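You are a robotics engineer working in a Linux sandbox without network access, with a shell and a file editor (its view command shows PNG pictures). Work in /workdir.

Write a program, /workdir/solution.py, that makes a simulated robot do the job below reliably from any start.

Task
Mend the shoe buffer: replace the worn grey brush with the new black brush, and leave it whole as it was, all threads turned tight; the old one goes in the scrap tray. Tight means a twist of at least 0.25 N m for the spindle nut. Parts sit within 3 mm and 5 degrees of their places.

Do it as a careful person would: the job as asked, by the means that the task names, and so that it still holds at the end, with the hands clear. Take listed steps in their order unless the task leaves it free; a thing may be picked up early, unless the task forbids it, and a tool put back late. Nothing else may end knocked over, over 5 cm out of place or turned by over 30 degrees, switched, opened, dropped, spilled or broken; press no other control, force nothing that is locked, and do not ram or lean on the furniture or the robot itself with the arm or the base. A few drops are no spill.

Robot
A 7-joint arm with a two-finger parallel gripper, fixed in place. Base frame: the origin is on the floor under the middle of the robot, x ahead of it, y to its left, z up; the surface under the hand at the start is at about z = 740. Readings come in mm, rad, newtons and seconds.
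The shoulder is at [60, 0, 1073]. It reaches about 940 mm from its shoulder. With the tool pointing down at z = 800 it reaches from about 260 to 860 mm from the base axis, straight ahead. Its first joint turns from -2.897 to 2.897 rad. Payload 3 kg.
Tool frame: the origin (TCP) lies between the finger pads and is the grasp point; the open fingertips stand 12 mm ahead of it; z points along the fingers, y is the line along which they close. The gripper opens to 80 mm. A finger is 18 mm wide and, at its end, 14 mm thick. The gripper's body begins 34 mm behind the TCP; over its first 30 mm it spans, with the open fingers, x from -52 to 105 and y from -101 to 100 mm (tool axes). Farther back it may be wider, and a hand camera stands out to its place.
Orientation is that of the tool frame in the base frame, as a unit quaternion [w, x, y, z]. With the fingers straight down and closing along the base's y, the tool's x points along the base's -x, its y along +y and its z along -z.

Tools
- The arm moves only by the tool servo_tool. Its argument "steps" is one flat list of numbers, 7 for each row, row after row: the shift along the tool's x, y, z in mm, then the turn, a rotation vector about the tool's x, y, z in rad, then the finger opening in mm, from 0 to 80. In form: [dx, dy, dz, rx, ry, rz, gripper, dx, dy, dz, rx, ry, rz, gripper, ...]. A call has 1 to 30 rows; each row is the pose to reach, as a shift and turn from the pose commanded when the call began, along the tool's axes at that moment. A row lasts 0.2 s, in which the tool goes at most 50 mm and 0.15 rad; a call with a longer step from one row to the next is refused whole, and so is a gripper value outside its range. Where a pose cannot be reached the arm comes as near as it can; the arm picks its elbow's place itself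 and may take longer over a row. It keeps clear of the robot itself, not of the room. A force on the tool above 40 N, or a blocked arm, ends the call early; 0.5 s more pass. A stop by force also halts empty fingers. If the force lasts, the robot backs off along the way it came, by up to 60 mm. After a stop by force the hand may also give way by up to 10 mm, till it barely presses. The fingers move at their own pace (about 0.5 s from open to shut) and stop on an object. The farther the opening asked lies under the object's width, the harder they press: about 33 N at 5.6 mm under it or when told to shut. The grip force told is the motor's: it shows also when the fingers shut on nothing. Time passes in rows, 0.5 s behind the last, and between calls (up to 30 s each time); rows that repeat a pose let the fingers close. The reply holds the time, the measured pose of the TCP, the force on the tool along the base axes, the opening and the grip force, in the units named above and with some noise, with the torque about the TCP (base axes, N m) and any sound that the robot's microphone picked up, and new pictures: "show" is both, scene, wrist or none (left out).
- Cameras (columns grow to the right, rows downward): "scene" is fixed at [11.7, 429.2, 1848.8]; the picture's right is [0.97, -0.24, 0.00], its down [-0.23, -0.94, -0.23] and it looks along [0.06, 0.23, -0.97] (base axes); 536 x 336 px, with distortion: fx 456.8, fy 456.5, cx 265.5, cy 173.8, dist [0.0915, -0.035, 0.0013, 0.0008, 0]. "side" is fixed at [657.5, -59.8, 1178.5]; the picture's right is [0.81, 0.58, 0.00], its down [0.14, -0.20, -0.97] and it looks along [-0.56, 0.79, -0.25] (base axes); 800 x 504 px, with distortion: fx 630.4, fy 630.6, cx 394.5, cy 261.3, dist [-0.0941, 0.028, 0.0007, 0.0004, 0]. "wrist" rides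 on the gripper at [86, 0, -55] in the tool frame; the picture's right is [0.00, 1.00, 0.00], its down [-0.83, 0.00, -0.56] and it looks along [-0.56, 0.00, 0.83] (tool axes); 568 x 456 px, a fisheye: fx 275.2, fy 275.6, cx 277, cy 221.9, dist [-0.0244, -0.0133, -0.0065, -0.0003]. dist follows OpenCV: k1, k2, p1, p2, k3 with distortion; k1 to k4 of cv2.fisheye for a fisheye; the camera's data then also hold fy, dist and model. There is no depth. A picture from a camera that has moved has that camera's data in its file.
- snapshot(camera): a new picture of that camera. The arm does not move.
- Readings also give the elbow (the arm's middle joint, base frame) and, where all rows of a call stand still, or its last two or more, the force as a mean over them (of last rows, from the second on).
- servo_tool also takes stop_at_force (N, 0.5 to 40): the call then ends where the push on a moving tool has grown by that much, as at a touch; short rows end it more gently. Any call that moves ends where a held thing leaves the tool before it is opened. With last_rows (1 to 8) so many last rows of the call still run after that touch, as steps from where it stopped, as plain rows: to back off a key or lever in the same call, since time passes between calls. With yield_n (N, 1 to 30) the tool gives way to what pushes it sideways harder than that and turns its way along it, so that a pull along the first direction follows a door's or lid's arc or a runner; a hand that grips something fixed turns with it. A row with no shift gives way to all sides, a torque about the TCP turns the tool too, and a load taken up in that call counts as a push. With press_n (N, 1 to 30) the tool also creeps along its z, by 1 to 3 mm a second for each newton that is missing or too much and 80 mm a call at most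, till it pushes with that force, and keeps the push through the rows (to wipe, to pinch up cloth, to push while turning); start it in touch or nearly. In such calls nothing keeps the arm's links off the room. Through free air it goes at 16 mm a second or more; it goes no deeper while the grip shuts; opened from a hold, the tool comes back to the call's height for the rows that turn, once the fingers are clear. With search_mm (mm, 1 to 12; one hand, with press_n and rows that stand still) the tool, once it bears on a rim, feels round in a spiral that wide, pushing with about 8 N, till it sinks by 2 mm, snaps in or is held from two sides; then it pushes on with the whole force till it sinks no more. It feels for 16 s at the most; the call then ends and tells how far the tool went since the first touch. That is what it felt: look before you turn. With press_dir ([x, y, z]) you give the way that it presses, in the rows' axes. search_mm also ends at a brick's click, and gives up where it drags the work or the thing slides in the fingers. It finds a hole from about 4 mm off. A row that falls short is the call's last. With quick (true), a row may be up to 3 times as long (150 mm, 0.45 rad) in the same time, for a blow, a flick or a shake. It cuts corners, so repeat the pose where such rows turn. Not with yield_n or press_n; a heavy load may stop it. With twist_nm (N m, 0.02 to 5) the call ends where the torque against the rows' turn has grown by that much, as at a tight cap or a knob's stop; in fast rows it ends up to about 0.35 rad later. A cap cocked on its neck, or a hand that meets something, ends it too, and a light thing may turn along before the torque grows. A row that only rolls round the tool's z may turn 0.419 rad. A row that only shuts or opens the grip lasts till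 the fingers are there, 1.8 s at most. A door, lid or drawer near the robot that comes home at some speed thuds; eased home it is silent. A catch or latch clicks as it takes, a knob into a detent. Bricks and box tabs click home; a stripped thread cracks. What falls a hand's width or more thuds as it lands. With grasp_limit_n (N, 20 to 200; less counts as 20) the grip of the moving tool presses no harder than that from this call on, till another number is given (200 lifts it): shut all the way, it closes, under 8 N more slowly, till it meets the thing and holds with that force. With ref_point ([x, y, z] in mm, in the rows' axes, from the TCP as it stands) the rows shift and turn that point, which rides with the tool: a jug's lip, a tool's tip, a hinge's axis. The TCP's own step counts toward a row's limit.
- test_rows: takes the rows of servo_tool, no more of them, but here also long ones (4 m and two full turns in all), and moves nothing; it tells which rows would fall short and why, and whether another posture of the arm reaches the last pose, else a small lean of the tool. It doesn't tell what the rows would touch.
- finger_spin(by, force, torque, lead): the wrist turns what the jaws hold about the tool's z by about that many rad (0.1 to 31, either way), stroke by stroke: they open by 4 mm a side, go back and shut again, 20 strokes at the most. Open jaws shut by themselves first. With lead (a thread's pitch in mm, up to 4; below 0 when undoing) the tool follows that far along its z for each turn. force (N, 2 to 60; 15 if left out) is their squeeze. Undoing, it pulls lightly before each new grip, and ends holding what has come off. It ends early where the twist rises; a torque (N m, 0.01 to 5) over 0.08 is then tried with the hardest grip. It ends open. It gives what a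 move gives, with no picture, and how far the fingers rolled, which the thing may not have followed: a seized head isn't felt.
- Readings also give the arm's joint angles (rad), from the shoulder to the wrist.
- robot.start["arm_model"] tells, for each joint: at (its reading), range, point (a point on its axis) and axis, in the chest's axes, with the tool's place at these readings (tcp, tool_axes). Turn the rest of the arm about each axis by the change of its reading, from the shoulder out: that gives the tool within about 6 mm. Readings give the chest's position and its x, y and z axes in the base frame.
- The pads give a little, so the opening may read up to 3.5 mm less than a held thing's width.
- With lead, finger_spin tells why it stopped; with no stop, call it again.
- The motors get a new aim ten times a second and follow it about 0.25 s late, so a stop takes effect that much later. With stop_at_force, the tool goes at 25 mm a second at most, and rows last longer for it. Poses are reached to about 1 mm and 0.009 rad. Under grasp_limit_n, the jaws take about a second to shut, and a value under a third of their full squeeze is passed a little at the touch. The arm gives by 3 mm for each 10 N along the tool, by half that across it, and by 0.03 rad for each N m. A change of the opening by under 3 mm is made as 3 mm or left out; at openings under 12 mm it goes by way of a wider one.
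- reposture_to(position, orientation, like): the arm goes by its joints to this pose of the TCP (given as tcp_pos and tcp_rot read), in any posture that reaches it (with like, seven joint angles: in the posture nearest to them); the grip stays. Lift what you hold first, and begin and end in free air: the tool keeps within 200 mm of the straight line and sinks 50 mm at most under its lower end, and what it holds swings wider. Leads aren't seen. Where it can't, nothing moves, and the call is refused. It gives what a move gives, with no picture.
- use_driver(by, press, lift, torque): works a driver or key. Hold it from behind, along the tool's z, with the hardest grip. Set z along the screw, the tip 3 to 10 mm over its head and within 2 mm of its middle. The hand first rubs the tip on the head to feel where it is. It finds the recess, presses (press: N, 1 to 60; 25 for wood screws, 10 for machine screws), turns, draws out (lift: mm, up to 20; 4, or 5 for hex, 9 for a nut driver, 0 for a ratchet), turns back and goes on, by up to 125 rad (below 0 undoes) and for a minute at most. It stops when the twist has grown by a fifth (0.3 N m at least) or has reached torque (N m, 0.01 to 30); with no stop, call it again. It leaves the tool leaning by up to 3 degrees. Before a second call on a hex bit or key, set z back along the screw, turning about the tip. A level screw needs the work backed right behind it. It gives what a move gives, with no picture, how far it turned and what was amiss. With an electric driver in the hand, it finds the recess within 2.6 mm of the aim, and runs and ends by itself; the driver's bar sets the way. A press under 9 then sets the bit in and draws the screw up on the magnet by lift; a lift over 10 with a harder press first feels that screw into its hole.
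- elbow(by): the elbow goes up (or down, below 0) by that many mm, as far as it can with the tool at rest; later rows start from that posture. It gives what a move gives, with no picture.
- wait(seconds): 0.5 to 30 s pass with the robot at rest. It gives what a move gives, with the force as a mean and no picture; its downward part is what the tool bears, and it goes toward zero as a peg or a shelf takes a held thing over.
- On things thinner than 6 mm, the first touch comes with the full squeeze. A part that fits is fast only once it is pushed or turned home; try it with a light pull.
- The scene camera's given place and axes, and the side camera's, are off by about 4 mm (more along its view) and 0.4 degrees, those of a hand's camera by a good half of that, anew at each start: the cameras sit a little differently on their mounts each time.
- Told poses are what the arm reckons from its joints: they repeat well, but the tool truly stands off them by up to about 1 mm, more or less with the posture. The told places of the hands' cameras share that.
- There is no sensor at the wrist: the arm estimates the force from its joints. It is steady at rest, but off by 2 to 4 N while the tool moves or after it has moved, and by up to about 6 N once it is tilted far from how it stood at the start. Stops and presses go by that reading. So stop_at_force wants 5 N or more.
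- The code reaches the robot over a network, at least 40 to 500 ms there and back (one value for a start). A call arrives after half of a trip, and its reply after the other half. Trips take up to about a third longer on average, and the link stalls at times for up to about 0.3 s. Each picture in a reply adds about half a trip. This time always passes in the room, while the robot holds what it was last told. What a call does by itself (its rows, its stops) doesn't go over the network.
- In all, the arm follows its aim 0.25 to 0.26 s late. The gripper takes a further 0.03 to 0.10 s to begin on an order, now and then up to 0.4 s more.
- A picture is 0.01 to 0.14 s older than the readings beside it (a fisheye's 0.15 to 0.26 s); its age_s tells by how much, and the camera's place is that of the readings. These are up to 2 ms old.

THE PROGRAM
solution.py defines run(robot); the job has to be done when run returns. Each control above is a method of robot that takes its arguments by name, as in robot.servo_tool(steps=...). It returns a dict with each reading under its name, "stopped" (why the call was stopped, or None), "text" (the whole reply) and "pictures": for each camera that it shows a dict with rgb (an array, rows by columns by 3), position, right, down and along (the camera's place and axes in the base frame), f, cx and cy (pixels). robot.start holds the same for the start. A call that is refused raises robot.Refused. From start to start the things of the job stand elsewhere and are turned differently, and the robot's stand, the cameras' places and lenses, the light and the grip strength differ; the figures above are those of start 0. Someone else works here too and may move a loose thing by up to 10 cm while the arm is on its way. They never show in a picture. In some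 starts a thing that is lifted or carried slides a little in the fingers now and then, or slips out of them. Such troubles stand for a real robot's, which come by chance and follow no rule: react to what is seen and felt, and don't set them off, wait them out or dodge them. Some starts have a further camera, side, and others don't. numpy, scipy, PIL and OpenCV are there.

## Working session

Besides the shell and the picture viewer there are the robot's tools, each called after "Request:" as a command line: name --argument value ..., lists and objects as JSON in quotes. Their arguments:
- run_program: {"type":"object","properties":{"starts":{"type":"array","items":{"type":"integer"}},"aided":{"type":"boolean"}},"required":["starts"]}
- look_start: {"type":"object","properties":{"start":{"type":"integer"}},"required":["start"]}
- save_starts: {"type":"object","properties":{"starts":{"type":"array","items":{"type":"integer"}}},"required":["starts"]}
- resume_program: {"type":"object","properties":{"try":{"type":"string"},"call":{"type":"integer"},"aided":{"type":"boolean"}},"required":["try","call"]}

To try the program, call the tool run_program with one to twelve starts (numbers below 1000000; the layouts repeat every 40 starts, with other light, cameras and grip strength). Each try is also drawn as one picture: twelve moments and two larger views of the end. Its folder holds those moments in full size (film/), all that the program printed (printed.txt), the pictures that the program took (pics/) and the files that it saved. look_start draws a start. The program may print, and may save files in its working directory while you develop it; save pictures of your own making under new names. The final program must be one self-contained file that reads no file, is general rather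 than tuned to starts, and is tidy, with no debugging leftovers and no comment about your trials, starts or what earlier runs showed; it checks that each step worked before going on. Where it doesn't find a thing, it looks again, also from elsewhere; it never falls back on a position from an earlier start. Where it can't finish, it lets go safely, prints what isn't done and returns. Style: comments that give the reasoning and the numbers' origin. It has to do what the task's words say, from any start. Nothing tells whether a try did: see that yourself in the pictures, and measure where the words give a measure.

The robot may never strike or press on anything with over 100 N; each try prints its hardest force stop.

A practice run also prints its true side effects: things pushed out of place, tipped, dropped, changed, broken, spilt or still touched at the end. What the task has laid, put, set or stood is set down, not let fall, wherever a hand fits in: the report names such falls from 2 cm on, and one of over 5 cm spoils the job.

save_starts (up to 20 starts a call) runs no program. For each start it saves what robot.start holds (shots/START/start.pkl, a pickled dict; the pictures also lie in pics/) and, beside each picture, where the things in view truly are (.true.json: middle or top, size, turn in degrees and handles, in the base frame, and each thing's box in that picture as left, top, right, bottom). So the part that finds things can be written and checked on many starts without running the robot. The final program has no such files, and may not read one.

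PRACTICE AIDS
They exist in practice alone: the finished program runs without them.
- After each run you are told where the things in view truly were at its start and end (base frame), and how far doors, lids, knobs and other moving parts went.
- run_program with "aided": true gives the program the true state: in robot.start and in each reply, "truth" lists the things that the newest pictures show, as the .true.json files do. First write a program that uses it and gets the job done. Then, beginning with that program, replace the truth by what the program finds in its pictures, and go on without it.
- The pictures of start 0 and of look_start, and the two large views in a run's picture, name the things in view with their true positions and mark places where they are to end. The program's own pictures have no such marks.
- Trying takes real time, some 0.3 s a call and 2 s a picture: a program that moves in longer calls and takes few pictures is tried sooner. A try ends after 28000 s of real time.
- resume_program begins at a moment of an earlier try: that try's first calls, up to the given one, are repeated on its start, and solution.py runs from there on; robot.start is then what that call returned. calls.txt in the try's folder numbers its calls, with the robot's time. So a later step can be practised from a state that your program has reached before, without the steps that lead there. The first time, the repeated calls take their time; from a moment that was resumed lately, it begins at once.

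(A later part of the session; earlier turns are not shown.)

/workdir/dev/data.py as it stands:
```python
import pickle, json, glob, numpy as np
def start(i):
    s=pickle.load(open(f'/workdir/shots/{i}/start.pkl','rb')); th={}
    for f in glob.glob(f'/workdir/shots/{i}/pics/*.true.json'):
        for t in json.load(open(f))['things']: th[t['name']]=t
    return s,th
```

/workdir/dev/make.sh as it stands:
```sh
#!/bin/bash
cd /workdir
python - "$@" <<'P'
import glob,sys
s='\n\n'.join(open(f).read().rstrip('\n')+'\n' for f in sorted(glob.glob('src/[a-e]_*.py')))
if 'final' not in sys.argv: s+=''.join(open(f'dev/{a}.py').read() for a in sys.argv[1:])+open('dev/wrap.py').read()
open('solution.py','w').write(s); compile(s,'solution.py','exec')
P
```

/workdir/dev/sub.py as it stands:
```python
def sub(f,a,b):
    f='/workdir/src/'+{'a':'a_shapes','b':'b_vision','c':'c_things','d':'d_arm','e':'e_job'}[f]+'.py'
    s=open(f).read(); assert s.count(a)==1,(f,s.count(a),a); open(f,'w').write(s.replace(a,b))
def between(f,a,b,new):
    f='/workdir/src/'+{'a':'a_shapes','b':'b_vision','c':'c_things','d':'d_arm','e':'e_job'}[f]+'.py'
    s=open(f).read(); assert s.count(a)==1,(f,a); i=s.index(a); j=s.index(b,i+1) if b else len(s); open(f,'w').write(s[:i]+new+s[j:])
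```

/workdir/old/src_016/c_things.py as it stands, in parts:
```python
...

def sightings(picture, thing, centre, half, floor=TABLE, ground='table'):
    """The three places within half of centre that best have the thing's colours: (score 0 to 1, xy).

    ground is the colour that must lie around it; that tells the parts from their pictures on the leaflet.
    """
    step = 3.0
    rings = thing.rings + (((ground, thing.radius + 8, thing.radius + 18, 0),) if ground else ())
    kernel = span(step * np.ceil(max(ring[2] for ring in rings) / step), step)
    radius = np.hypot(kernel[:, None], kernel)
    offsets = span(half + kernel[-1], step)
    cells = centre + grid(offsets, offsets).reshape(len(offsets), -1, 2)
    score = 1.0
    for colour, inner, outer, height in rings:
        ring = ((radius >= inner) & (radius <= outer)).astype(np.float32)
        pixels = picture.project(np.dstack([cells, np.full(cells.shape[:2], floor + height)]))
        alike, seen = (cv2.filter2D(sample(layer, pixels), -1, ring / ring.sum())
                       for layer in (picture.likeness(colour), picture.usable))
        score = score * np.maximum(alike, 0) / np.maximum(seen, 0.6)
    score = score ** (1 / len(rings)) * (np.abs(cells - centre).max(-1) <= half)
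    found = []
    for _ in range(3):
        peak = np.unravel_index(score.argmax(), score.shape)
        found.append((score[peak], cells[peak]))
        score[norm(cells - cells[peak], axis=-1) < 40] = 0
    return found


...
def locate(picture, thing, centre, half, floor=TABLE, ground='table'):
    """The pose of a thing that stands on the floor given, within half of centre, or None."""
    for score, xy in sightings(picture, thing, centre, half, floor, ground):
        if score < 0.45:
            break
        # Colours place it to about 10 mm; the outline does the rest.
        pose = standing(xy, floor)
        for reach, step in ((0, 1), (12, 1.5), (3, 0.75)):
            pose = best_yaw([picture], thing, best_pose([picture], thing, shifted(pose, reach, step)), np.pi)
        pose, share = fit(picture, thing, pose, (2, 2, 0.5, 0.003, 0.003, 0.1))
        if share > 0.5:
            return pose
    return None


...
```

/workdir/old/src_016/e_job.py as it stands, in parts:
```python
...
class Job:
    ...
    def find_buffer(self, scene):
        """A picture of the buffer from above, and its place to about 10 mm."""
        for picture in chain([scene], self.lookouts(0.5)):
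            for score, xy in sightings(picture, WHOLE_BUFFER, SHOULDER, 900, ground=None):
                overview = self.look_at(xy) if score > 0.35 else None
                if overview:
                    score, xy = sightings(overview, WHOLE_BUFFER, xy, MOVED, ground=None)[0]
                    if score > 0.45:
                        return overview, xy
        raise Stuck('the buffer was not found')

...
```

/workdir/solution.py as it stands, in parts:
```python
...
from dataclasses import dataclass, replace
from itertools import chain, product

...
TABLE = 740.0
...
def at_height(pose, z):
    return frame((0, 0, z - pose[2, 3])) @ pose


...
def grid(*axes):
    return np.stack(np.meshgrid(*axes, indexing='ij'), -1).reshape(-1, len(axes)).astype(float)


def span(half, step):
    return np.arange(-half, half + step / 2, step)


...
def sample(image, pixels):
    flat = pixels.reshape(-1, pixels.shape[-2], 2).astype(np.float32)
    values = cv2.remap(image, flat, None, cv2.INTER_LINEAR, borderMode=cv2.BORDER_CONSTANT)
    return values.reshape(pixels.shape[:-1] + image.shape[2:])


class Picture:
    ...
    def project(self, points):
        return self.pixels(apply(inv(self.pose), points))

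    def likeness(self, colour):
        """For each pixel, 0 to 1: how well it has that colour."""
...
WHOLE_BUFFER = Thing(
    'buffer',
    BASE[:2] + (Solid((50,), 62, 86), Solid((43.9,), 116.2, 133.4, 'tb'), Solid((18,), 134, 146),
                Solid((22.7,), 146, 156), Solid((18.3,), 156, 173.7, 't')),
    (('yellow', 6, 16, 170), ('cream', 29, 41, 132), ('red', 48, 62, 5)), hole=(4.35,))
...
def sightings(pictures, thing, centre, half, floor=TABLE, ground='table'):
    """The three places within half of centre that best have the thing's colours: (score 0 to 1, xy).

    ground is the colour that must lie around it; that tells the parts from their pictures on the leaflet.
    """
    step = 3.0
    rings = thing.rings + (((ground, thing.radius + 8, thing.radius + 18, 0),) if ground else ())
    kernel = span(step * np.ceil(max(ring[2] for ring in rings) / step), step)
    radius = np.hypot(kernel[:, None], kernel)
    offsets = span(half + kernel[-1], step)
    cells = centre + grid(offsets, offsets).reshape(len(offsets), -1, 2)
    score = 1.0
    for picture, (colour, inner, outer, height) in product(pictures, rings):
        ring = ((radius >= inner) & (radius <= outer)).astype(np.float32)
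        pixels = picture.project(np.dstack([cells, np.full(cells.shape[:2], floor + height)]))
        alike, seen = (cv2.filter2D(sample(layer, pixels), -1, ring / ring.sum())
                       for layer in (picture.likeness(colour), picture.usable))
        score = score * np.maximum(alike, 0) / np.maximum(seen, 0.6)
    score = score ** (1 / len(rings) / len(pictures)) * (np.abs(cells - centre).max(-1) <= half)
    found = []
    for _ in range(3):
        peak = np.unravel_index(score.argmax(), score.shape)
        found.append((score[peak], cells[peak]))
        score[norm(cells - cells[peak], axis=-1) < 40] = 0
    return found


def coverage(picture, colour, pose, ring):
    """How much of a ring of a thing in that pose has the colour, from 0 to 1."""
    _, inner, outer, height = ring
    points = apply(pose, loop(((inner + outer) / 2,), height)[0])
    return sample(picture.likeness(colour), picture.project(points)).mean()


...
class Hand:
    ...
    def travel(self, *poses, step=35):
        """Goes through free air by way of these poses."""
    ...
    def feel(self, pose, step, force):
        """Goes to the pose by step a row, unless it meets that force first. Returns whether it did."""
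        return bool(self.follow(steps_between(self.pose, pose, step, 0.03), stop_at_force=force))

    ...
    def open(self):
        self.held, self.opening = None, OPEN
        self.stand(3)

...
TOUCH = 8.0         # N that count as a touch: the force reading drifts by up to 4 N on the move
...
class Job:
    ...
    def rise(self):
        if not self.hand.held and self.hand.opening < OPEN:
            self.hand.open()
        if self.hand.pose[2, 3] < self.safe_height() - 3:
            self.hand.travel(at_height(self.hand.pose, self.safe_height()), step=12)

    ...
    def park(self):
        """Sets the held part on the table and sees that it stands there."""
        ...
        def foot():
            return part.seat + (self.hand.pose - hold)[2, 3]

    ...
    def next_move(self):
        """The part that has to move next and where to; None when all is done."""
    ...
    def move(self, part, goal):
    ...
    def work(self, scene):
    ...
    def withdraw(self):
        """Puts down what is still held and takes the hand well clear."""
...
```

```bash
cd /workdir; cat src/e_job.py
```

```text
# ---------------------------------------------------------------- the job

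TOUCH = 8.0         # N that count as a touch: the force reading drifts by up to 4 N on the move
MOVED = 130.0       # how far round its last place a thing is looked for: it may be moved by 100 mm
TIGHT = 0.5         # N m: twice what the task asks, since the torque reading drifts by some tenths of that


class Job:
    def __init__(self, robot):
        self.hand, self.arm = Hand(robot), Arm(robot.start)
        self.stack = make_stack()
        self.nut = self.stack[0]
        self.worn, self.fresh = make_brush('worn grey brush', 'grey'), make_brush('black brush', 'black')
        self.parts = (*self.stack, self.worn, self.fresh)
        self.tray = make_tray()
        self.base = Thing('base', BASE, place='spindle')
        self.fixtures = []
        self.spots = None       # places on the bare table
        self.grip = None        # the held part's pose in the tool frame
        self.tight = False

    # ------------------------------------------------ getting about

    def obstacles(self, but=None):
        return [thing for thing in (*self.fixtures, self.base, self.tray, *self.parts)
                if thing is not but and thing.pose is not None and thing.place != 'hand']

    def cheapest(self, routes, part=None, grip=None, drawbacks=0):
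        """The index of the best of these routes from the present pose, or None.

        part is the one that the hand goes for, or carries with the grip given.
        """
        balls = np.r_[FINGERS, BODY]
        if grip is not None:
            rim = apply(grip, loop((part.radius,), part.height)[0][::4])
            balls = np.r_[balls, np.c_[rim, np.zeros(len(rim))]]
        costs = drawbacks + self.arm.costs(self.hand.joints, [[self.hand.pose] + route for route in routes],
                                           balls, self.obstacles(part))
        return costs.argmin() if np.isfinite(costs.min()) else None

    def go(self, *poses):
        """Takes the empty hand to the best of these poses in free air. Returns whether there was a way."""
        routes = [route for pose in poses for route in ways(self.hand.pose, pose, TRAVEL)]
        best = self.cheapest(routes)
        if best is not None:
            self.hand.travel(*routes[best])
        return best is not None

    def safe_height(self):
        """Where the hand and what it holds are over everything."""
        if not self.hand.held:
            return TRAVEL
        return max(TRAVEL, CARRY + self.hand.pose[2, 3] - self.hand.held.lowest(self.hand.pose @ self.grip))

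    def rise(self):
        if not self.hand.held and self.hand.opening < OPEN:
            self.hand.open()
        if self.hand.pose[2, 3] < self.safe_height() - 3:
            self.hand.travel(at_height(self.hand.pose, self.safe_height()), step=12)

    def go_home(self, direction):
        """To a plain posture with the elbow up, in front of and over everything in that direction."""
        home, posture = home_pose(direction)
        if self.hand.pose[2, 3] < home[2, 3] - 20:
            # A change of posture swings wide, so the hand first gets higher than the leaflet.
            level = hand_pose(home[:2, 3], home[2, 3], azimuth_of(self.hand.pose), tilt_of(self.hand.pose))
            with suppress(Setback):
                self.hand.travel(at_height(self.hand.pose, max(self.hand.pose[2, 3], TABLE + 250)), level)
        try:
            self.hand.reposture(home, posture)
        except Setback:
            if self.hand.pose[0, 3] > 0:
                raise
            self.round_the_mast()
            self.hand.reposture(home, posture)

    def round_the_mast(self):
        """Frees a forearm that is behind the camera mast: on under its head, and then over the robot's shoulder."""
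        for _ in range(5):
            behind = SHOULDER + 480 * heading(bearing(self.hand.pose[:2, 3]) + 0.3)
            self.hand.travel(hand_pose(behind, TABLE + 400, azimuth_of(self.hand.pose) + 0.3))
            with suppress(Setback):
                return self.hand.reposture(*home_pose(-1.2, TABLE + 460))

    # ------------------------------------------------ looking

    def lookouts(self, direction):
        """Pictures of the whole table, from the wrist and from above, with the arm in different places."""
        for turn in (0, -0.7, 0.7):
            self.go_home(direction + turn)
            yield self.hand.look()
            yield self.hand.look_from_above()

    def look(self):
        """A wrist picture; loose things that it shows in a new place are noted there."""
        picture = self.hand.look()
        for thing in self.obstacles():
            if thing.place == 'table' and thing.rings and coverage(picture, 'table', thing.pose, thing.rings[-1]) > 0.25:
                pose = locate(picture, thing, thing.xy, MOVED)
                thing.pose = thing.pose if pose is None else pose
        return picture

    def look_at(self, xy):
        """A picture of that place from 300 mm above, with nothing in the way; None where the arm can't get there."""
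        direction = bearing(xy)
        reach = np.clip(norm(xy - SHOULDER) - 100, 400, 700)
        pose = hand_pose(SHOULDER + reach * heading(direction), TABLE + 320, direction + np.pi)
        if not self.go(pose):
            self.go_home(direction)
            if not self.go(pose):
                return None
        return self.look()

    def find_buffer(self, scene):
        """A picture of the buffer from above, and its place to about 10 mm."""
        for picture in chain([scene], self.lookouts(0.5)):
            for score, xy in sightings([picture], WHOLE_BUFFER, SHOULDER, 900, ground=None):
                if score < 0.35:
                    break
                self.go_home(bearing(xy))
                overview = self.look_at(xy)
                if overview:
                    score, xy = sightings([overview], WHOLE_BUFFER, xy, MOVED, ground=None)[0]
                    if score > 0.45:
                        return overview, xy
        raise Stuck('the buffer was not found')

    def survey(self, scene):
        """Measures the buffer and the wrist camera, and finds the leaflet, the free table and the loose things."""
        overview, xy = self.find_buffer(scene)
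        away = bearing(xy)
        # The wrist can turn from a quarter turn one way to half a turn the other way of facing the robot.
        round_trip = [hand_pose(xy, TRAVEL, away + quarters * QUARTER) for quarters in (1, 2, 3, 4)]
        pictures = [overview]
        for pose in round_trip:
            self.hand.travel(pose)
            pictures.append(self.hand.look())
        buffer, self.hand.mount, share = calibrate(pictures, standing(xy, TABLE))
        if share < 0.74:
            raise Setback('the buffer could not be measured')
        pictures = [scene] + [picture.remounted(self.hand.mount) for picture in pictures]
        if buffer[:2, 1] @ heading(away) < 0:
            buffer = buffer @ frame(turn=np.pi * UP)
        self.base.pose = buffer
        for part in (*self.stack, self.worn):
            part.pose, part.place = buffer @ frame(part.seat * UP), 'spindle'
        self.fixtures = [*ROBOT, locate_leaflet(pictures, buffer)]
        self.spots = bare_spots(pictures, self.base.xy)
        for thing in (self.fresh, self.tray):
            poses = (locate(picture, thing, self.base.xy, 450) for picture in pictures[1:])
            thing.pose = next((pose for pose in poses if pose is not None), None)
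            thing.place = 'lost' if thing.pose is None else 'table'

    def likely_places(self, thing):
        """Where a lost thing may be: the nearby sightings of its colours, the places where it would not
        show against the table, and then the sightings all over the table."""
        def sighted(picture, centre, half):
            return [xy for score, xy in sightings([picture], thing, centre, half) if score > 0.45]

        if thing.pose is not None:
            picture = self.look_at(thing.xy)
            if picture:
                yield from sighted(picture, thing.xy, 300)
            yield from (thing.xy, self.base.xy, self.tray.xy)
        for picture in self.lookouts(bearing(self.base.xy)):
            yield from sighted(picture, self.base.xy, 700)

    def search(self, thing):
        tried = []
        for xy in self.likely_places(thing):
            if all(norm(xy - other) > 30 for other in tried):
                tried.append(xy)
                if self.examine(thing, xy):
                    return
        raise Setback(f'the {thing.name} was not found')

    def examine(self, thing, xy):
        """Looks at a place from two sides. Returns whether the thing is there, however it lies."""
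        pictures, azimuths = [], ROUND
        for _ in range(2):
            if not self.go(*(hand_pose(xy, TRAVEL + 20, azimuth) for azimuth in azimuths)):
                return False
            pictures.append(self.look())
            azimuths = ROUND[np.cos(ROUND - azimuth_of(self.hand.pose)) < 0]
        if thing is self.tray:
            pose = locate(pictures[1], thing, xy, 60)
        else:
            pose = locate_astray(pictures, thing, xy, self.base.pose)
        if pose is None:
            return False
        thing.pose, thing.place = pose, 'astray'
        if norm(thing.middle(pose)[:2] - self.base.xy) < 8:
            thing.place = 'spindle'
        elif lean_of(pose) < 0.08 and pose[2, 3] < TABLE + 2.5:
            thing.place = 'table'
        elif thing is self.worn and in_tray(self.tray.pose, pose):
            thing.place = 'tray'
        return True

    def relocate(self, part):
        """Looks at a part that the hand is over, and notes its pose."""
        picture = self.look()
        if part.place == 'table':
            pose = locate(picture, part, part.xy, MOVED)
        elif part.place == 'spindle' and lean_of(part.pose) < 0.04:
            height = None if part is self.nut else (part.pose - self.base.pose)[2, 3]
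            pose = locate_on_spindle(picture, part, self.base.pose, height)
        else:
            pose, share = fit([picture], part, part.pose, (1, 1, 1, 0.02, 0.02, 0.1))
            pose = pose if share > 0.5 else None
        if pose is None:
            part.place = 'lost'
            raise Setback(f'the {part.name} is not where it was')
        part.pose = pose

    def measure_grip(self):
        """Sees how the held part lies in the fingers. Returns whether it could."""
        picture = self.look()
        pose = locate_held(picture, self.hand.held, self.hand.pose @ self.grip)
        if pose is not None:
            self.grip = inv(self.hand.pose) @ pose
        return pose is not None

    # ------------------------------------------------ taking

    def seats(self, part):
        """The poses that a part may have in its seat: four for a square hole, any for the nut."""
        turns = ROUND[::2] if part is self.nut else ROUND[::6]
        return self.base.pose @ frame(part.seat * UP, np.outer(turns, UP))

    def best_grip(self, part, grips, onward=False):
        """Of grips (azimuth, tilt, drawback): the best one's azimuth and tilt, and the route to it; or None.

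        With onward, the arm must also have a way from there to the part's seat.
        """
        choices, grip = [], None
        for azimuth, tilt, drawback in grips:
            hold = grip_pose(part, azimuth, tilt)
            height = max(TRAVEL, CARRY + hold[2, 3] - part.lowest(part.pose))
            sequels = [[]]
            if onward:
                grip = inv(hold) @ part.pose
                sequels = [way for seat in self.seats(part) for way in ways(hold, seat @ inv(grip), height)]
            choices += [(azimuth, tilt, route + sequel, drawback)
                        for route in ways(self.hand.pose, hold, height) for sequel in sequels]
        if not choices:
            return None
        *_, routes, drawbacks = zip(*choices)
        best = self.cheapest(routes, part, grip, np.array(drawbacks))
        return None if best is None else choices[best][:3]

    def plan_grip(self, part, goal):
        """The grip that serves the goal best, as best_grip gives it."""
        axis = part.pose[:3, 2]
        azimuths = ROUND + np.arctan2(axis[1], axis[0])
        if part.place == 'spindle' or (goal == 'spindle' and lean_of(part.pose) < 0.1):
            # A leaning hand has few ways to stand at the spindle, so its grip must suit one of them.
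            plan = self.best_grip(part, grid(azimuths, [part.tilt], [0]), onward=goal == 'spindle' and part.tilt > 0)
            if plan or part.place == 'spindle':
                return plan
        # Any other grip can still take the part to a better place, and should set it as upright as can be.
        grips = []
        for azimuth, tilt in grid(azimuths, TILTS):
            in_hand = axis @ hand_pose((0, 0), 0, azimuth, tilt)[:3, :3]
            # The pads must lie flat on its round side, and can get at a hub only from the hub's side.
            if abs(in_hand[1]) < 0.1 and (in_hand[2] < -0.5 or not part.ledge):
                righting = righting_tilt(in_hand)
                grips.append((azimuth, tilt, abs(tilt) + 20 * abs(righting - np.clip(righting, TILTS[0], TILTS[-1]))))
        return self.best_grip(part, grips)

    def approach(self, part, goal):
        """Brings the open hand round the part, unless the part turns out to be elsewhere."""
        plan = self.plan_grip(part, goal)
        if plan is None:
            self.go_home(bearing(part.xy))
            plan = self.plan_grip(part, goal)
        if plan is None:
            raise Stuck(f'the arm has no way to grip the {part.name}')
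        azimuth, tilt, route = plan
        planned = part.pose
        self.hand.travel(*route[:3])
        self.relocate(part)
        if norm((part.pose - planned)[:3, 3]) > 15:
            raise Setback(f'the {part.name} has been moved')
        self.close_in(part, azimuth, tilt)

    def close_in(self, part, azimuth, tilt):
        """Takes a last look from 45 mm above the grip and feels down to it."""
        expected = part.pose
        above = frame(45 * UP) @ grip_pose(part, azimuth, tilt)
        if self.hand.pose[2, 3] > above[2, 3] + 5:
            self.hand.settle(at_height(above, self.hand.pose[2, 3]), 1.5)
        self.hand.travel(above, step=15)
        self.relocate(part)
        if norm((part.pose - expected)[:2, 3]) > 8:
            raise Setback(f'the {part.name} has been moved')
        hold = grip_pose(part, azimuth, tilt)
        if self.hand.feel(hold, 3, TOUCH) and self.hand.pose[2, 3] > hold[2, 3] + 5:
            part.place = 'lost'
            raise Setback(f'the fingers met something over the {part.name}')
        self.hand.settle(hold, 1.0)

    def take(self, part, goal):
        self.approach(part, goal)
        if part is self.nut and part.place == 'spindle':
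            self.unscrew()
        else:
            self.hand.shut()
        if not GRIPS[0] < self.hand.width < GRIPS[1]:
            part.place = 'lost'
            raise Setback(f'the fingers shut to {self.hand.width} mm, which is not the {part.name}')
        self.grip = inv(self.hand.pose) @ part.pose
        self.hand.held, part.place = part, 'hand'
        self.rise()

    def unscrew(self):
        """Turns the nut till it is off its thread and held. It has 6 turns, and a call makes 2 to 3."""
        self.tight = False
        for _ in range(7):
            grip = inv(self.hand.pose) @ self.nut.pose
            if 'come off' in self.hand.spin(by=-31, force=30, torque=1.5, lead=-PITCH):
                self.nut.pose = self.hand.pose @ grip
                self.hand.shut()
                return
            # A call leaves the hand a little off the axis and the wrist at its end, so the grip is planned anew.
            self.rise()
            self.approach(self.nut, 'table')
        raise Setback('the spindle nut does not come off')

    # ------------------------------------------------ putting

    def parking(self, part):
        """The free spots of the table for the part, the best first.

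        The fingers need 45 mm beside it. A leaning hand is low for 140 mm behind them, so that much is
        better left round the things that need one, and round the tray.
        """
        reach = norm(self.spots - SHOULDER, axis=1)
        free = (reach > 540) & (reach < 760) if part.tilt else (reach > 400) & (reach < 720)
        drawback = norm(self.spots - self.hand.pose[:2, 3], axis=1)
        for thing in self.obstacles():
            gap = thing.distance(np.c_[self.spots, np.full(len(self.spots), TABLE + 2)]) - part.radius
            free &= gap > 45
            if part.tilt or thing.tilt or thing is self.tray:
                drawback += 3 * np.maximum(140 - gap, 0)
        return self.spots[free][np.argsort(drawback[free])]

    def carry(self, targets):
        """Carries the held part to right over the best of these poses. Returns that one's index, or None."""
        routes = [route for target in targets
                  for route in ways(self.hand.pose, target @ inv(self.grip), self.safe_height())]
        best = self.cheapest(routes, self.hand.held, self.grip)
        if best is None:
            return None
        self.hand.travel(*routes[best][:3])
        return best // 2

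    def lay(self, places, floor, azimuths):
        """Sets the held part down at the best of these places. Returns whether it could."""
        part = self.hand.held
        spots = np.array([standing(xy, floor, azimuth) for xy in places for azimuth in azimuths])
        targets = spots @ resting_pose(part, self.grip)
        best = self.carry(targets)
        if best is None:
            return False
        self.hand.travel(frame(45 * UP) @ targets[best] @ inv(self.grip), step=20)
        self.measure_grip()     # it may have slid on the way
        target = spots[best] @ resting_pose(part, self.grip)
        self.hand.feel(frame(-UP) @ target @ inv(self.grip), 3, TOUCH)
        if part.lowest(self.hand.pose @ self.grip) > floor + 7:
            self.spots = self.spots[norm(self.spots - target[:2, 3], axis=1) > 60]      # something is in the way
        else:
            self.hand.open()
            # One that could not be turned upright in one grip tips over from here, and must be looked for.
            part.pose = standing(target[:2, 3], floor, yaw_of(target))
            part.place = 'table' if lean_of(target) < 0.3 else 'lost'
        self.rise()
        return not self.hand.held

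    def park(self):
        """Sets the held part on the table and sees that it stands there."""
        part = self.hand.held
        spots = self.parking(part)
        if not any(self.lay(spots[first:first + 8], TABLE, ROUND[::2]) for first in range(0, len(spots), 8)):
            raise Setback(f'there is no way to put the {part.name} down')
        if part.place == 'table':
            self.relocate(part)

    def scrap(self):
        """Lays the held brush in the middle of the tray and sees that it lies there."""
        if self.lay([self.tray.xy], TABLE + TRAY_FLOOR, ROUND):
            picture = self.hand.look()
            tray = locate(picture, self.tray, self.tray.xy, MOVED)
            brush = locate(picture, self.worn, self.worn.xy, MOVED, TABLE + TRAY_FLOOR, None)
            if tray is not None and brush is not None and in_tray(tray, brush):
                self.tray.pose, self.worn.pose, self.worn.place = tray, brush, 'tray'
                return
            self.worn.place = 'lost'
        self.tray.place = 'lost'        # it may have been moved while the brush hid it
        raise Setback('the worn brush did not get into the tray')

    def sits_well(self, part):
        """Whether the held part lies so that the hand's body will pass the spindle, and is still well held."""
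        meant = inv(grip_pose(replace(part, pose=np.eye(4)), 0, part.tilt))
        slide = (part.middle(self.grip) - part.middle(meant)) @ meant[:3, :3]
        return norm(slide[:2]) < 3 and -7 < slide[2] < 3 and self.grip[:3, 2] @ meant[:3, 2] > np.cos(0.1)

    def slide_on(self, seat):
        """Lowers the held part from just over the stud. Returns whether it got down to the seat."""
        part, hold = self.hand.held, seat @ inv(self.grip)
        # The nut rests on the thread's start, about half way up the stud.
        end = STUD_TOP - 4 if part is self.nut else part.seat + 4

        def foot():
            return part.seat + (self.hand.pose - hold)[2, 3]

        line = frame((STUD_TOP + 4 - part.seat) * UP) @ hold
        self.hand.settle(line, 0.5)
        for _ in range(3):
            # Slowly past the stud's tip and the square's shoulder, where it may catch.
            for height, step in ((max(SQUARE_TOP - 6, part.seat), 2), (part.seat - 1, 3)):
                if foot() > height + 1 and self.hand.feel(at_height(line, hold[2, 3] + height - part.seat), step, TOUCH):
                    break
            if foot() < end:
                return True
            caught = foot()
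            self.hand.press_down(TOUCH, search_mm=3)
            if foot() > caught - 4:
                return False
            line = self.hand.pose
        return foot() < end

    def mount(self):
        """Puts the held part on the spindle. Returns whether its grip and the arm allowed that."""
        part = self.hand.held
        best = self.carry(self.seats(part)) if self.sits_well(part) else None
        if best is None:
            return False
        seat = self.seats(part)[best]
        # The hole takes 3 degrees either way; more than that is made up by trying to both sides.
        for twist in (0, 0, 0.04, -0.04):
            if not (self.measure_grip() and self.sits_well(part)):
                return False
            if self.slide_on(seat @ frame(turn=twist * UP)):
                break
            self.rise()
        else:
            return False
        part.pose, part.place = self.hand.pose @ self.grip if part is self.nut else seat, 'spindle'
        if part is self.nut:
            self.tighten()
        else:
            self.hand.open()
            self.rise()
            self.relocate(part)
        return True

    def tighten(self):
        """Runs the nut down its thread till the torque is reached, and sees that it lies on the plate."""
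        self.hand.held = None
        for _ in range(7):
            self.tight = 'torque asked for' in self.hand.spin(by=31, force=20, torque=TIGHT, lead=PITCH)
            self.rise()
            if self.tight:
                return self.relocate(self.nut)
            self.approach(self.nut, 'spindle')
        raise Setback('the spindle nut does not get tight')

    # ------------------------------------------------ the order of work

    def seated(self, part):
        return (part.place == 'spindle' and abs((part.pose - self.base.pose)[2, 3] - part.seat) < 2.5
                and (part is not self.nut or self.tight))

    def next_move(self):
        """The part that has to move next and where to; None when all is done."""
        if self.worn.place == 'spindle':
            for part in self.stack:
                if part.place != 'table':
                    return part, 'table'
        if self.worn.place != 'tray':
            return self.worn, 'tray'
        for part in (self.fresh, *self.stack[::-1]):
            if not self.seated(part):
                return part, 'spindle'
        return None

    def move(self, part, goal):
        self.take(part, goal)
        seen = self.measure_grip()
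        if goal == 'table':
            self.park()
        elif seen and goal == 'tray':
            self.scrap()
        elif not (seen and self.mount()):
            raise Setback(f'the {part.name} needs another grip')

    def step(self, scene):
        """Does the next thing. Since it starts from where the parts are, it is also the way out of a setback."""
        self.rise()
        lost = [thing for thing in (self.tray, *self.parts) if thing.place == 'lost']
        if self.spots is None:
            self.survey(scene)
        elif self.hand.held:
            self.park()
        elif lost:
            self.search(lost[0])
        else:
            self.move(*self.next_move())

    def work(self, scene):
        setbacks, afresh = [], False
        while self.spots is None or self.next_move():
            try:
                if afresh:
                    afresh = False
                    self.rise()
                    self.go_home(bearing(self.hand.pose[:2, 3]))
                self.step(scene)
            except Setback as setback:
                print(f'Setback: {setback}')
                afresh = str(setback) in setbacks[-2:]      # what fails twice is tried from another posture
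                setbacks.append(str(setback))
                if len(setbacks) > 25 or setbacks.count(str(setback)) > 5:
                    raise Stuck('too much went wrong') from setback

    def withdraw(self):
        """Puts down what is still held and takes the hand well clear."""
        for _ in range(3):
            with suppress(Setback):
                self.rise()
                if self.hand.held:
                    self.park()
                self.hand.travel(at_height(self.hand.pose, max(self.hand.pose[2, 3], TABLE + 280)))
                return


def run(robot):
    job = Job(robot)
    try:
        job.work(Picture(robot.start['pictures']['scene']))
        print('Done: the black brush is on, the nut is tight and the worn brush is in the tray.')
    except Stuck as reason:
        print(f'Not done: {reason}.')
    job.withdraw()
```

```bash
cd /workdir; cat dev/wrap.py; cat dev/base.py; cat dev/sub.py; ls runs | tail -30; tail -30 runs/025_start32/printed.txt
```

```text
# ======== development tracing
import sys, pickle, time, traceback
np.set_printoptions(precision=1, suppress=True, linewidth=200)
_run = run
def run(robot):
    out = open('trace.txt', 'w'); log = []; state = dict(n=0, truth={}, job=None); t00 = time.process_time()
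    def say(*a): print(*a, file=out); out.flush()
    def callers():
        f = sys._getframe(2); names = []
        while f:
            if f.f_code.co_name not in ('call', 'run', 'work', 'step', 'follow', 'stand', 'wrapped', '<module>', '<genexpr>') and f.f_globals is globals(): names.append(f.f_code.co_name)
            f = f.f_back
        return '.'.join(names[::-1])
    def strip(r):
        r = dict(r); r['pictures'] = {k: {a: b for a, b in p.items() if a != 'rgb'} for k, p in r.get('pictures', {}).items()}; return r
    class Proxy:
        start = robot.start; Refused = robot.Refused
        def __getattr__(s, name):
            def call(**kw):
                r = getattr(robot, name)(**kw); state['n'] += 1; who = callers()
                job = state['job']
                log.append((state['n'], who, strip(r), job and dict(mount=job.hand.mount, grip=job.grip, held=job.hand.held and job.hand.held.name, base=job.base.pose, poses={t.name: (t.pose, t.place) for t in (*job.parts, job.tray)})))
                for t in r.get('truth', []): state['truth'][t['name']] = (state['n'], t)
                if 'tcp_pos' in r:
                    w, x, y, z = r['tcp_rot']; P = frame(r['tcp_pos'], Rotation.from_quat([x, y, z, w]).as_rotvec())
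                    extra = r['text'].split('chest axes')[1].split('\n', 1)[1:]
                    extra = ' '.join(l for l in ''.join(extra).split('\n') if l and not l.startswith('mean force') and 'picture' not in l)
                    say(f"{state['n']:3d} {r['clock']:5.1f} {who}", P[:3, 3], 'az %.0f t %.1f' % (np.degrees(azimuth_of(P)), np.degrees(tilt_of(P))), 'F', np.array(r['contact_force']), 'w', r['gripper_width'], '|', (r['stopped'] or '')[:60], extra[:200])
                return r
            return call
    def err(thing, pose):
        n, t = state['truth'].get(thing.name, state['truth'].get('scrap') if 'tray' in thing.name else None) or (None, None)
        if n != state['n'] or 'centre' not in t: return ''
        return f"err {apply(pose, np.array([[0, 0, thing.height / 2]]))[0] - t['centre']} yaw {wrap(np.degrees(yaw_of(pose)) - t['yaw'], 90):.1f} true tilt {t['tilt']}"
    def trace(name):
        f = globals()[name]
        def wrapped(picture, thing, *a, **k):
            pose = f(picture, thing, *a, **k)
            if pose is None: say('      ', name, thing.name, None)
            else: say('      ', name, thing.name, pose[:3, 3], 'lean %.1f' % np.degrees(lean_of(pose)), 'share %.2f' % fit([picture], thing, pose, [.1, .1, .1, .001, .001, .001])[1], *(['in tool', (inv(picture.tool) @ pose)[:3, 3]] if 'held' in name else []), err(thing, pose))
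            return pose
        globals()[name] = wrapped
    for name in ('locate', 'locate_on_spindle', 'locate_held'): trace(name)
    cal = globals()['calibrate']
    def wrapped(*a):
        b, m, s = cal(*a); say('       calibrate', b[:3, 3], 'yaw %.1f' % np.degrees(yaw_of(b)), m[:3, 3], 'share %.2f' % s, err(make_stack()[0], b @ frame((0, 0, 156)))); return b, m, s
    globals()['calibrate'] = wrapped
    costs = Arm.costs
    def wrapped(*a):
        t = time.process_time(); c = costs(*a); say('       plan', len(c), 'feasible', np.isfinite(c).sum(), 'best %.2f' % c.min(), '%.1fs' % (time.process_time() - t)); return c
    Arm.costs = wrapped
    init = Job.__init__
    def wrapped(self, r): init(self, r); state['job'] = self
    Job.__init__ = wrapped
    sinit = Setback.__init__
    Setback.__init__ = lambda self, *a: (say('  SETBACK', *a), Exception.__init__(self, *a))[1]
    try:
        _run(Proxy())
    except Exception:
        say(traceback.format_exc()); print(traceback.format_exc()[-600:])
    finally:
        say('cpu %.0f s' % (time.process_time() - t00))
        pickle.dump(dict(start=strip(robot.start), log=log), open('log.pkl', 'wb'))
import sys,pickle,time,glob; sys.path.insert(0,'/workdir/dev')
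exec(''.join(open(f).read() for f in sorted(glob.glob('/workdir/src/[a-e]_*.py'))))
exec(open('/workdir/dev/t1.py').read().split("if __name__")[0].split('\n',2)[2])
from data import start
def load(k,run='012'):
    log=pickle.load(open(f'runs/{run}_start{k}/log.pkl','rb')); T={t['name']:t for t in log[0][1]['truth']}
    return log,T
def views(log,mount=np.eye(4)): return [Picture(r['pictures']['wrist'],mount,toolpose(r),r['gripper_width']) for t,r in log if t=='v']
class Run:
    def __init__(s,name):
        s.dir=glob.glob(f'/workdir/runs/{name}*')[0] if '_' not in name else f'/workdir/runs/{name}'; d=pickle.load(open(s.dir+'/log.pkl','rb')); s.start=d['start']; s.log={n:(w,r,j) for n,w,r,j in d['log']}
    def shot(s,n,cam='wrist'):
        r=s.start if n==0 else s.log[n][1]
        files=sorted(glob.glob(f'{s.dir}/pics/*_{cam}.png'),key=lambda f:int(f.split('/')[-1].split('_')[0]))
        order=[0]+[k for k,(w,q,j) in s.log.items() if cam in q['pictures']]
        return dict(r['pictures'][cam],rgb=cv2.imread(files[order.index(n)])[...,::-1].copy())
    def pic(s,n):
        w,r,j=s.log[n]
        if 'wrist' not in r['pictures']: return Picture(s.shot(n,'scene'))
        return Picture(s.shot(n),j['mount'],toolpose(r),r['gripper_width'])
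    def truth(s,n,name): return next((t for t in s.log[n][1].get('truth',[]) if t['name']==name),None)
    def looks(s): return [n for n,(w,r,j) in s.log.items() if r['pictures']]
nut,plate,disc,spacer=make_stack(); worn=make_brush('worn grey brush','grey'); fresh=make_brush('black brush','black'); tray=make_tray()
THING={t.name:t for t in (nut,plate,disc,spacer,worn,fresh,tray)}
def rebuild(R,n):
    class F: start=R.start
    job=Job(F); w,r,j=R.log[n]; job.hand.note(r); job.hand.mount=j['mount']; job.base.pose=j['base']; job.grip=j['grip']
    for t in (*job.parts,job.tray):
        t.pose,t.place=j['poses'][t.name]
        if t.name==j['held']: job.hand.held=t
    ns=[k for k in R.looks() if R.log[k][0].startswith('survey') and 'search' not in R.log[k][0]][-5:]
    pics=[Picture(R.shot(0,'scene'))]+[Picture(R.shot(k),j['mount'],toolpose(R.log[k][1]),80) for k in ns]
    job.fixtures=[*ROBOT,locate_leaflet(pics,job.base.pose)]; job.spots=bare_spots(pics,job.base.xy); job.pics=pics
    return job
def overlay(job,p):
    im=p.lens['rgb'].copy()
    for q in p.project(np.c_[job.spots,np.full(len(job.spots),740)]): cv2.circle(im,tuple(q.round().astype(int)),1,(255,0,0),-1)
    cv2.polylines(im,[p.project(apply(job.fixtures[-1].pose,np.array([[-207,-151,0],[207,-151,0],[207,151,0],[-207,151,0.]]))).round().astype(np.int32)],True,(255,0,255),2)
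    return im
def sub(f,a,b):
    f='/workdir/src/'+{'a':'a_shapes','b':'b_vision','c':'c_things','d':'d_arm','e':'e_job'}[f]+'.py'
    s=open(f).read(); assert s.count(a)==1,(f,s.count(a),a); open(f,'w').write(s.replace(a,b))
def between(f,a,b,new):
    f='/workdir/src/'+{'a':'a_shapes','b':'b_vision','c':'c_things','d':'d_arm','e':'e_job'}[f]+'.py'
    s=open(f).read(); assert s.count(a)==1,(f,a); i=s.index(a); j=s.index(b,i+1) if b else len(s); open(f,'w').write(s[:i]+new+s[j:])
020_start7
020_start8
020_start9
022_start3
023_start13
023_start14
023_start15
023_start16
023_start17
023_start18
023_start19
023_start20
023_start21
023_start22
023_start3
023_start900000
024_start3
024_start900000
025_start23
025_start24
025_start25
025_start26
025_start27
025_start28
025_start29
025_start3
025_start30
025_start31
025_start32
025_start900000
Setback: the black brush needs another grip
Setback: the fingers shut to 0.0 mm, which is not the clamp plate
Done: the black brush is on, the nut is tight and the worn brush is in the tray.
```

```bash
cd /workdir; grep -n -B14 -A14 "SETBACK the fingers shut" runs/025_start32/trace.txt | cut -c1-220; echo ------; grep -n -B14 -A10 "SETBACK" runs/025_start25/trace.txt | cut -c1-220
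```

```text
244-169 601.9 move.mount.slide_on.feel [639.  381.2 887.6] az -67 t 0.1 F [-0.5  0.8  2.4] w 35.0 |  
245-170 603.6 move.mount.open [638.8 381.1 886.6] az -67 t 0.1 F [-0.8  0.7  0.8] w 70.0 |  
246-171 605.6 move.mount.rise.travel [638.5 380.9 944.4] az -67 t 0.1 F [0.1 1.9 1. ] w 70.0 |  
247-172 606.7 move.mount.relocate.look.look [638.5 380.8 944.5] az -67 t 0.1 F [0.2 1.7 1.1] w 70.0 |  
248-       locate_on_spindle polishing disc [639.7 382.  856.1] lean 0.0 share 0.86 err [-0.3  2.   0.1] yaw -0.1 true tilt 0
249-       plan 48 feasible 23 best 0.14 0.3s
250-173 609.9 move.take.approach.travel [461.8 472.6 945.5] az -82 t -0.1 F [-0.4  0.4 -0.5] w 70.0 |  
251-174 611.0 move.take.approach.relocate.look.look [461.1 471.8 945.6] az -82 t -0.1 F [-0.6 -0.7 -0.4] w 70.0 |  
252-       locate clamp plate [461.3 472.3 739.8] lean 0.0 share 0.89 err [ 0.3  1.3 -0.2] yaw -0.2 true tilt 0
253-175 614.4 move.take.approach.close_in.travel [462.4 472.4 799.4] az -82 t -0.1 F [ 0.4 -1.2  0.6] w 70.0 |  
254-176 615.5 move.take.approach.close_in.relocate.look.look [462.4 472.3 799.5] az -82 t -0.1 F [ 0.4 -1.3  0.6] w 70.0 |  
255-       locate clamp plate [461.2 472.7 739.7] lean 0.0 share 0.84 err [ 0.2  1.7 -0.3] yaw 0.6 true tilt 0
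256-177 620.0 move.take.approach.close_in.feel [461.  473.5 753.9] az -82 t -0.1 F [0.1 1.9 2.6] w 70.0 |  
257-178 622.1 move.take.shut [460.6 472.5 754. ] az -82 t 0.1 F [-0.5  0.4  1.8] w 0.0 |  
258:  SETBACK the fingers shut to 0.0 mm, which is not the clamp plate
259-179 623.9 rise.open [460.6 472.5 754. ] az -82 t 0.1 F [-0.6  0.6  1.7] w 69.6 |  
260-180 628.2 rise.travel [461.8 473.4 945. ] az -82 t 0.1 F [0.1 2.1 0.8] w 69.6 |  
261-       plan 2 feasible 1 best 0.09 0.1s
262-181 630.9 search.likely_places.look_at.go.travel [ 396.2  396.7 1060.2] az -131 t 0.1 F [ 0.2  0.6 -0.3] w 69.6 |  
263-182 631.9 search.likely_places.look_at.look.look [ 396.7  396.9 1059.9] az -131 t 0.3 F [-0.1 -0.7 -0.7] w 69.6 |  
264-       plan 48 feasible 22 best 0.08 0.2s
265-183 634.7 search.examine.go.travel [532.8 454.8 964.4] az -120 t -0.1 F [-0.1  0.8  0.6] w 69.6 |  
266-184 635.8 search.examine.look.look [532.8 454.5 964.8] az -120 t -0.1 F [-0.3  1.2  0.3] w 69.6 |  
267-       plan 24 feasible 11 best 0.15 0.1s
268-185 639.9 search.examine.go.travel [533.6 455.1 965.3] az -30 t -0.1 F [-0.8  0.5  1. ] w 69.6 |  
269-186 641.0 search.examine.look.look [533.6 455.2 965.5] az -30 t -0.1 F [-0.8  0.4  0.7] w 69.6 |  
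270-       locate clamp plate [534.1 456.9 739.8] lean 0.0 share 0.83 err [ 1.1  1.9 -0.2] yaw -0.1 true tilt 0
271-       plan 48 feasible 8 best 0.38 0.2s
272-187 649.8 move.take.approach.travel [533.6 456.1 948.6] az 170 t -0.1 F [-1.1  0.5 -0.2] w 69.6 |  
------
171-118 476.4 move.mount.slide_on.feel [ 650.4 -323.2  927.7] az -88 t 45.2 F [-0.8  2.5  0.7] w 35.3 |  
172-119 483.3 move.mount.slide_on.feel [ 650.6 -323.6  843.4] az -88 t 45.7 F [0.  2.6 3.6] w 35.3 |  
173-120 485.0 move.mount.open [ 649.8 -324.2  842.5] az -88 t 45.7 F [-0.4  1.9  0.7] w 70.3 |  
174-121 488.0 move.mount.rise.travel [ 649.6 -324.2  944.2] az -88 t 45.7 F [-1.4  3.1 -0.9] w 70.3 |  
175-122 489.1 move.mount.relocate.look.look [ 649.7 -324.1  944.1] az -88 t 45.7 F [-1.3  2.9 -0.9] w 70.3 |  
176-       locate_on_spindle black brush [ 651.8 -325.7  802.1] lean 0.0 share 0.71 err [0.8 0.3 0.1] yaw -0.0 true tilt 0
177-       plan 384 feasible 18 best 0.27 1.5s
178-123 494.9 move.take.approach.travel [741.   36.5 950.5] az -66 t 45.1 F [-0.6  2.   0.5] w 70.3 |  
179-124 496.0 move.take.approach.relocate.look.look [741.   36.3 950.6] az -66 t 45.1 F [-0.8  2.1  0.6] w 70.3 |  
180-       locate spindle spacer [741.7  34.4 740. ] lean 0.0 share 1.00 err [0.7 0.4 0. ] yaw -0.9 true tilt 0
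181-125 499.6 move.take.approach.close_in.travel [740.2  37.7 802.5] az -66 t 44.5 F [-1.5  1.3  1.5] w 70.3 |  
182-126 500.7 move.take.approach.close_in.relocate.look.look [740.3  37.7 802.6] az -66 t 44.6 F [-1.8  1.3  1.5] w 70.3 |  
183-       locate spindle spacer None
184-       locate spindle spacer None
185:  SETBACK the spindle spacer is not where it was
186-127 504.9 rise.travel [739.9  37.3 945.2] az -66 t 44.6 F [-0.8  2.3 -0.8] w 70.3 |  
187-       plan 2 feasible 1 best 0.20 0.1s
188-128 509.7 search.likely_places.look_at.go.travel [ 641.4   29.5 1059.8] az -177 t 0.1 F [-0.5 -0.5 -0.4] w 70.3 |  
189-129 510.8 search.likely_places.look_at.look.look [ 641.5   29.5 1059.6] az -177 t 0.1 F [-0.4 -0.6 -0.6] w 70.3 |  
190-       plan 48 feasible 23 best 0.04 0.3s
191-130 513.4 search.examine.go.travel [690.8  88.6 964.9] az -165 t -0.2 F [0.4 1.  1.2] w 70.3 |  
192-131 514.5 search.examine.look.look [690.8  88.3 965.2] az -165 t -0.2 F [0.5 0.8 1. ] w 70.3 |  
193-       plan 24 feasible 11 best 0.15 0.2s
194-132 518.9 search.examine.go.travel [691.   88.  964.8] az -75 t 0.3 F [ 0.4  0.5 -0.5] w 70.3 |  
195-133 520.0 search.examine.look.look [691.   88.2 964.8] az -75 t 0.3 F [ 0.5  0.5 -0.4] w 70.3 |  
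```

```bash
cd /workdir; dev/make.sh final; awk 'length>120{print FILENAME": "FNR": "length}' src/*.py; python -m pyflakes solution.py 2>&1 | head; python -m pycodestyle --max-line-length=120 solution.py 2>&1 | head; grep -n "sightings(" src/*.py | cut -c1-170
```

```text
src/e_job.py: 98: 121
src/e_job.py: 422: 121
python3.13: No module named pyflakes
python3.13: No module named pycodestyle
src/c_things.py:50:def sightings(pictures, thing, centre, half, floor=TABLE, ground='table'):
src/c_things.py:90:    for score, xy in sightings([picture], thing, centre, half, floor, ground):
src/e_job.py:117:            for score, xy in sightings([picture], WHOLE_BUFFER, SHOULDER, 900, ground=None):
src/e_job.py:123:                    score, xy = sightings([overview], WHOLE_BUFFER, xy, MOVED, ground=None)[0]
src/e_job.py:158:            return [xy for score, xy in sightings([picture], thing, centre, half) if score > 0.45]
```

```bash
cd /workdir; cp -r src src_before_tidy; python - <<'P'
exec(open('/workdir/dev/sub.py').read())
between('c',"def sightings(","    found = []",'''def sightings(picture, thing, centre, half, floor=TABLE, ground='table'):
    """The three places within half of centre that best have the thing's colours: (score 0 to 1, xy).

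    ground is the colour that must lie around it; that tells the parts from their pictures on the leaflet.
    """
    step = 3.0
    rings = thing.rings + (((ground, thing.radius + 8, thing.radius + 18, 0),) if ground else ())
    kernel = span(step * np.ceil(max(ring[2] for ring in rings) / step), step)
    radius = np.hypot(kernel[:, None], kernel)
    offsets = span(half + kernel[-1], step)
    cells = centre + grid(offsets, offsets).reshape(len(offsets), -1, 2)
    score = 1.0
    for colour, inner, outer, height in rings:
        ring = ((radius >= inner) & (radius <= outer)).astype(np.float32)
        pixels = picture.project(np.dstack([cells, np.full(cells.shape[:2], floor + height)]))
        alike, seen = (cv2.filter2D(sample(layer, pixels), -1, ring / ring.sum())
                       for layer in (picture.likeness(colour), picture.usable))
        score = score * np.maximum(alike, 0) / np.maximum(seen, 0.6)
    score = score ** (1 / len(rings)) * (np.abs(cells - centre).max(-1) <= half)
''')
sub('c',"sightings([picture], thing, centre, half, floor, ground)","sightings(picture, thing, centre, half, floor, ground)")
sub('e',"sightings([picture], WHOLE_BUFFER","sightings(picture, WHOLE_BUFFER")
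sub('e',"sightings([overview], WHOLE_BUFFER","sightings(overview, WHOLE_BUFFER")
sub('e',"sightings([picture], thing, centre, half)","sightings(picture, thing, centre, half)")
sub('a',"from itertools import chain, product","from itertools import chain, dropwhile")
sub('e',"""            if thing.place == 'table' and thing.rings and coverage(picture, 'table', thing.pose, thing.rings[-1]) > 0.25:
""","""            loose = thing.place == 'table' and thing.rings
            if loose and coverage(picture, 'table', thing.pose, thing.rings[-1]) > 0.25:
""")
sub('e',"""                if foot() > height + 1 and self.hand.feel(at_height(line, hold[2, 3] + height - part.seat), step, TOUCH):
                    break
""","""                lower = at_height(line, hold[2, 3] + height - part.seat)
                if foot() > height + 1 and self.hand.feel(lower, step, TOUCH):
                    break
""")
between('e',"    def next_move(self):","    def move(self, part, goal):",'''    def moves(self):
        """The moves that are still to be made, in their order: (part, goal)."""
        moves = []
        if self.worn.place == 'spindle':
            moves += [(part, 'table') for part in self.stack if part.place != 'table']
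        if self.worn.place != 'tray':
            moves.append((self.worn, 'tray'))
        return moves + [(part, 'spindle') for part in dropwhile(self.seated, (self.fresh, *self.stack[::-1]))]

''')
sub('e',"self.move(*self.next_move())","self.move(*self.moves()[0])")
sub('e',"while self.spots is None or self.next_move():","while self.moves():")
between('e',"    def withdraw(self):",None,'''    def withdraw(self):
        """Puts down what is still held, if need be right where the hand is, and takes the hand well clear."""
        for last_try in (False, False, True):
            with suppress(Setback):
                if self.hand.held and last_try:
                    self.hand.feel(at_height(self.hand.pose, TABLE), 5, TOUCH)
                    self.hand.open()
                self.rise()
                if self.hand.held:
                    self.park()
                self.hand.travel(at_height(self.hand.pose, max(self.hand.pose[2, 3], TABLE + 280)))
                return


def run(robot):
    job = Job(robot)
    try:
        job.work(Picture(robot.start['pictures']['scene']))
        print('Done: the black brush is on, the nut is tight and the worn brush is in the tray.')
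    except Stuck as reason:
        left = ', '.join(f'{part.name} to the {goal}' for part, goal in job.moves())
        print(f'Stopped, since {reason}. Not done: {left}, and tightening the nut.')
    job.withdraw()
''')
P
dev/make.sh final; awk 'length>120{print FILENAME": "FNR": "length}' solution.py
python - <<'P'
import ast,re
s=open('/workdir/solution.py').read(); t=ast.parse(s)
names=[]
for n in ast.walk(t):
    if isinstance(n,(ast.FunctionDef,ast.ClassDef)): names.append(n.name)
    if isinstance(n,(ast.Import,ast.ImportFrom)): names+= [a.asname or a.name for a in n.names]
for n in t.body:
    if isinstance(n,ast.Assign): names+=[x.id for x in n.targets if isinstance(x,ast.Name)]
for n in set(names):
    if len(re.findall(r'\b'+n+r'\b',s))<2: print('unused',n)
# unused params
for f in ast.walk(t):
    if isinstance(f,ast.FunctionDef):
        used={x.id for x in ast.walk(f) if isinstance(x,ast.Name)}
        for a in f.args.args:
            if a.arg not in used and a.arg!='self': print('param',f.name,a.arg)
P
grep -n "product\|next_move" solution.py dev/*.py | head; grep -n -i "start\b\|trial\|earlier\|debug\|run " solution.py | cut -c1-150
```

```text
unused run
685:def blend(start, end, share, long_way=False):
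686:    """The hand part of the way from start to end: it turns about the vertical and leans evenly."""
687:    turn = wrap(azimuth_of(end) - azimuth_of(start))
691:    lean = turn_of(frame(turn=-turn) @ end @ inv(start))
692:    pose = frame(turn=share * turn) @ frame(turn=share * lean) @ start
693:    pose[..., :3, 3] = (1 - share) * start[..., :3, 3] + share * end[..., :3, 3]
697:def ways(start, goal, height):
699:    up, over = (at_height(pose, max(pose[2, 3], height)) for pose in (start, goal))
703:def steps_between(start, end, shift, turn):
704:    """Poses from start to end that are no farther apart than shift and turn."""
705:    count = np.maximum(norm(end[..., :3, 3] - start[..., :3, 3], axis=-1) / shift,
706:                       norm(turn_of(inv(start) @ end), axis=-1) / turn * 1.1)
708:    return [blend(start, end, (k + 1) / count) for k in range(count)]
714:    def __init__(self, start):
715:        model, chest = start['arm_model'], np.array(start['chest position'])
803:        self.note(robot.start)
832:            # The rows of a call give their turn from its start, which must stay under half a turn.
907:        self.hand, self.arm = Hand(robot), Arm(robot.start)
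1309:        # The nut rests on the thread's start, about half way up the stud.
1439:        job.work(Picture(robot.start['pictures']['scene']))
```

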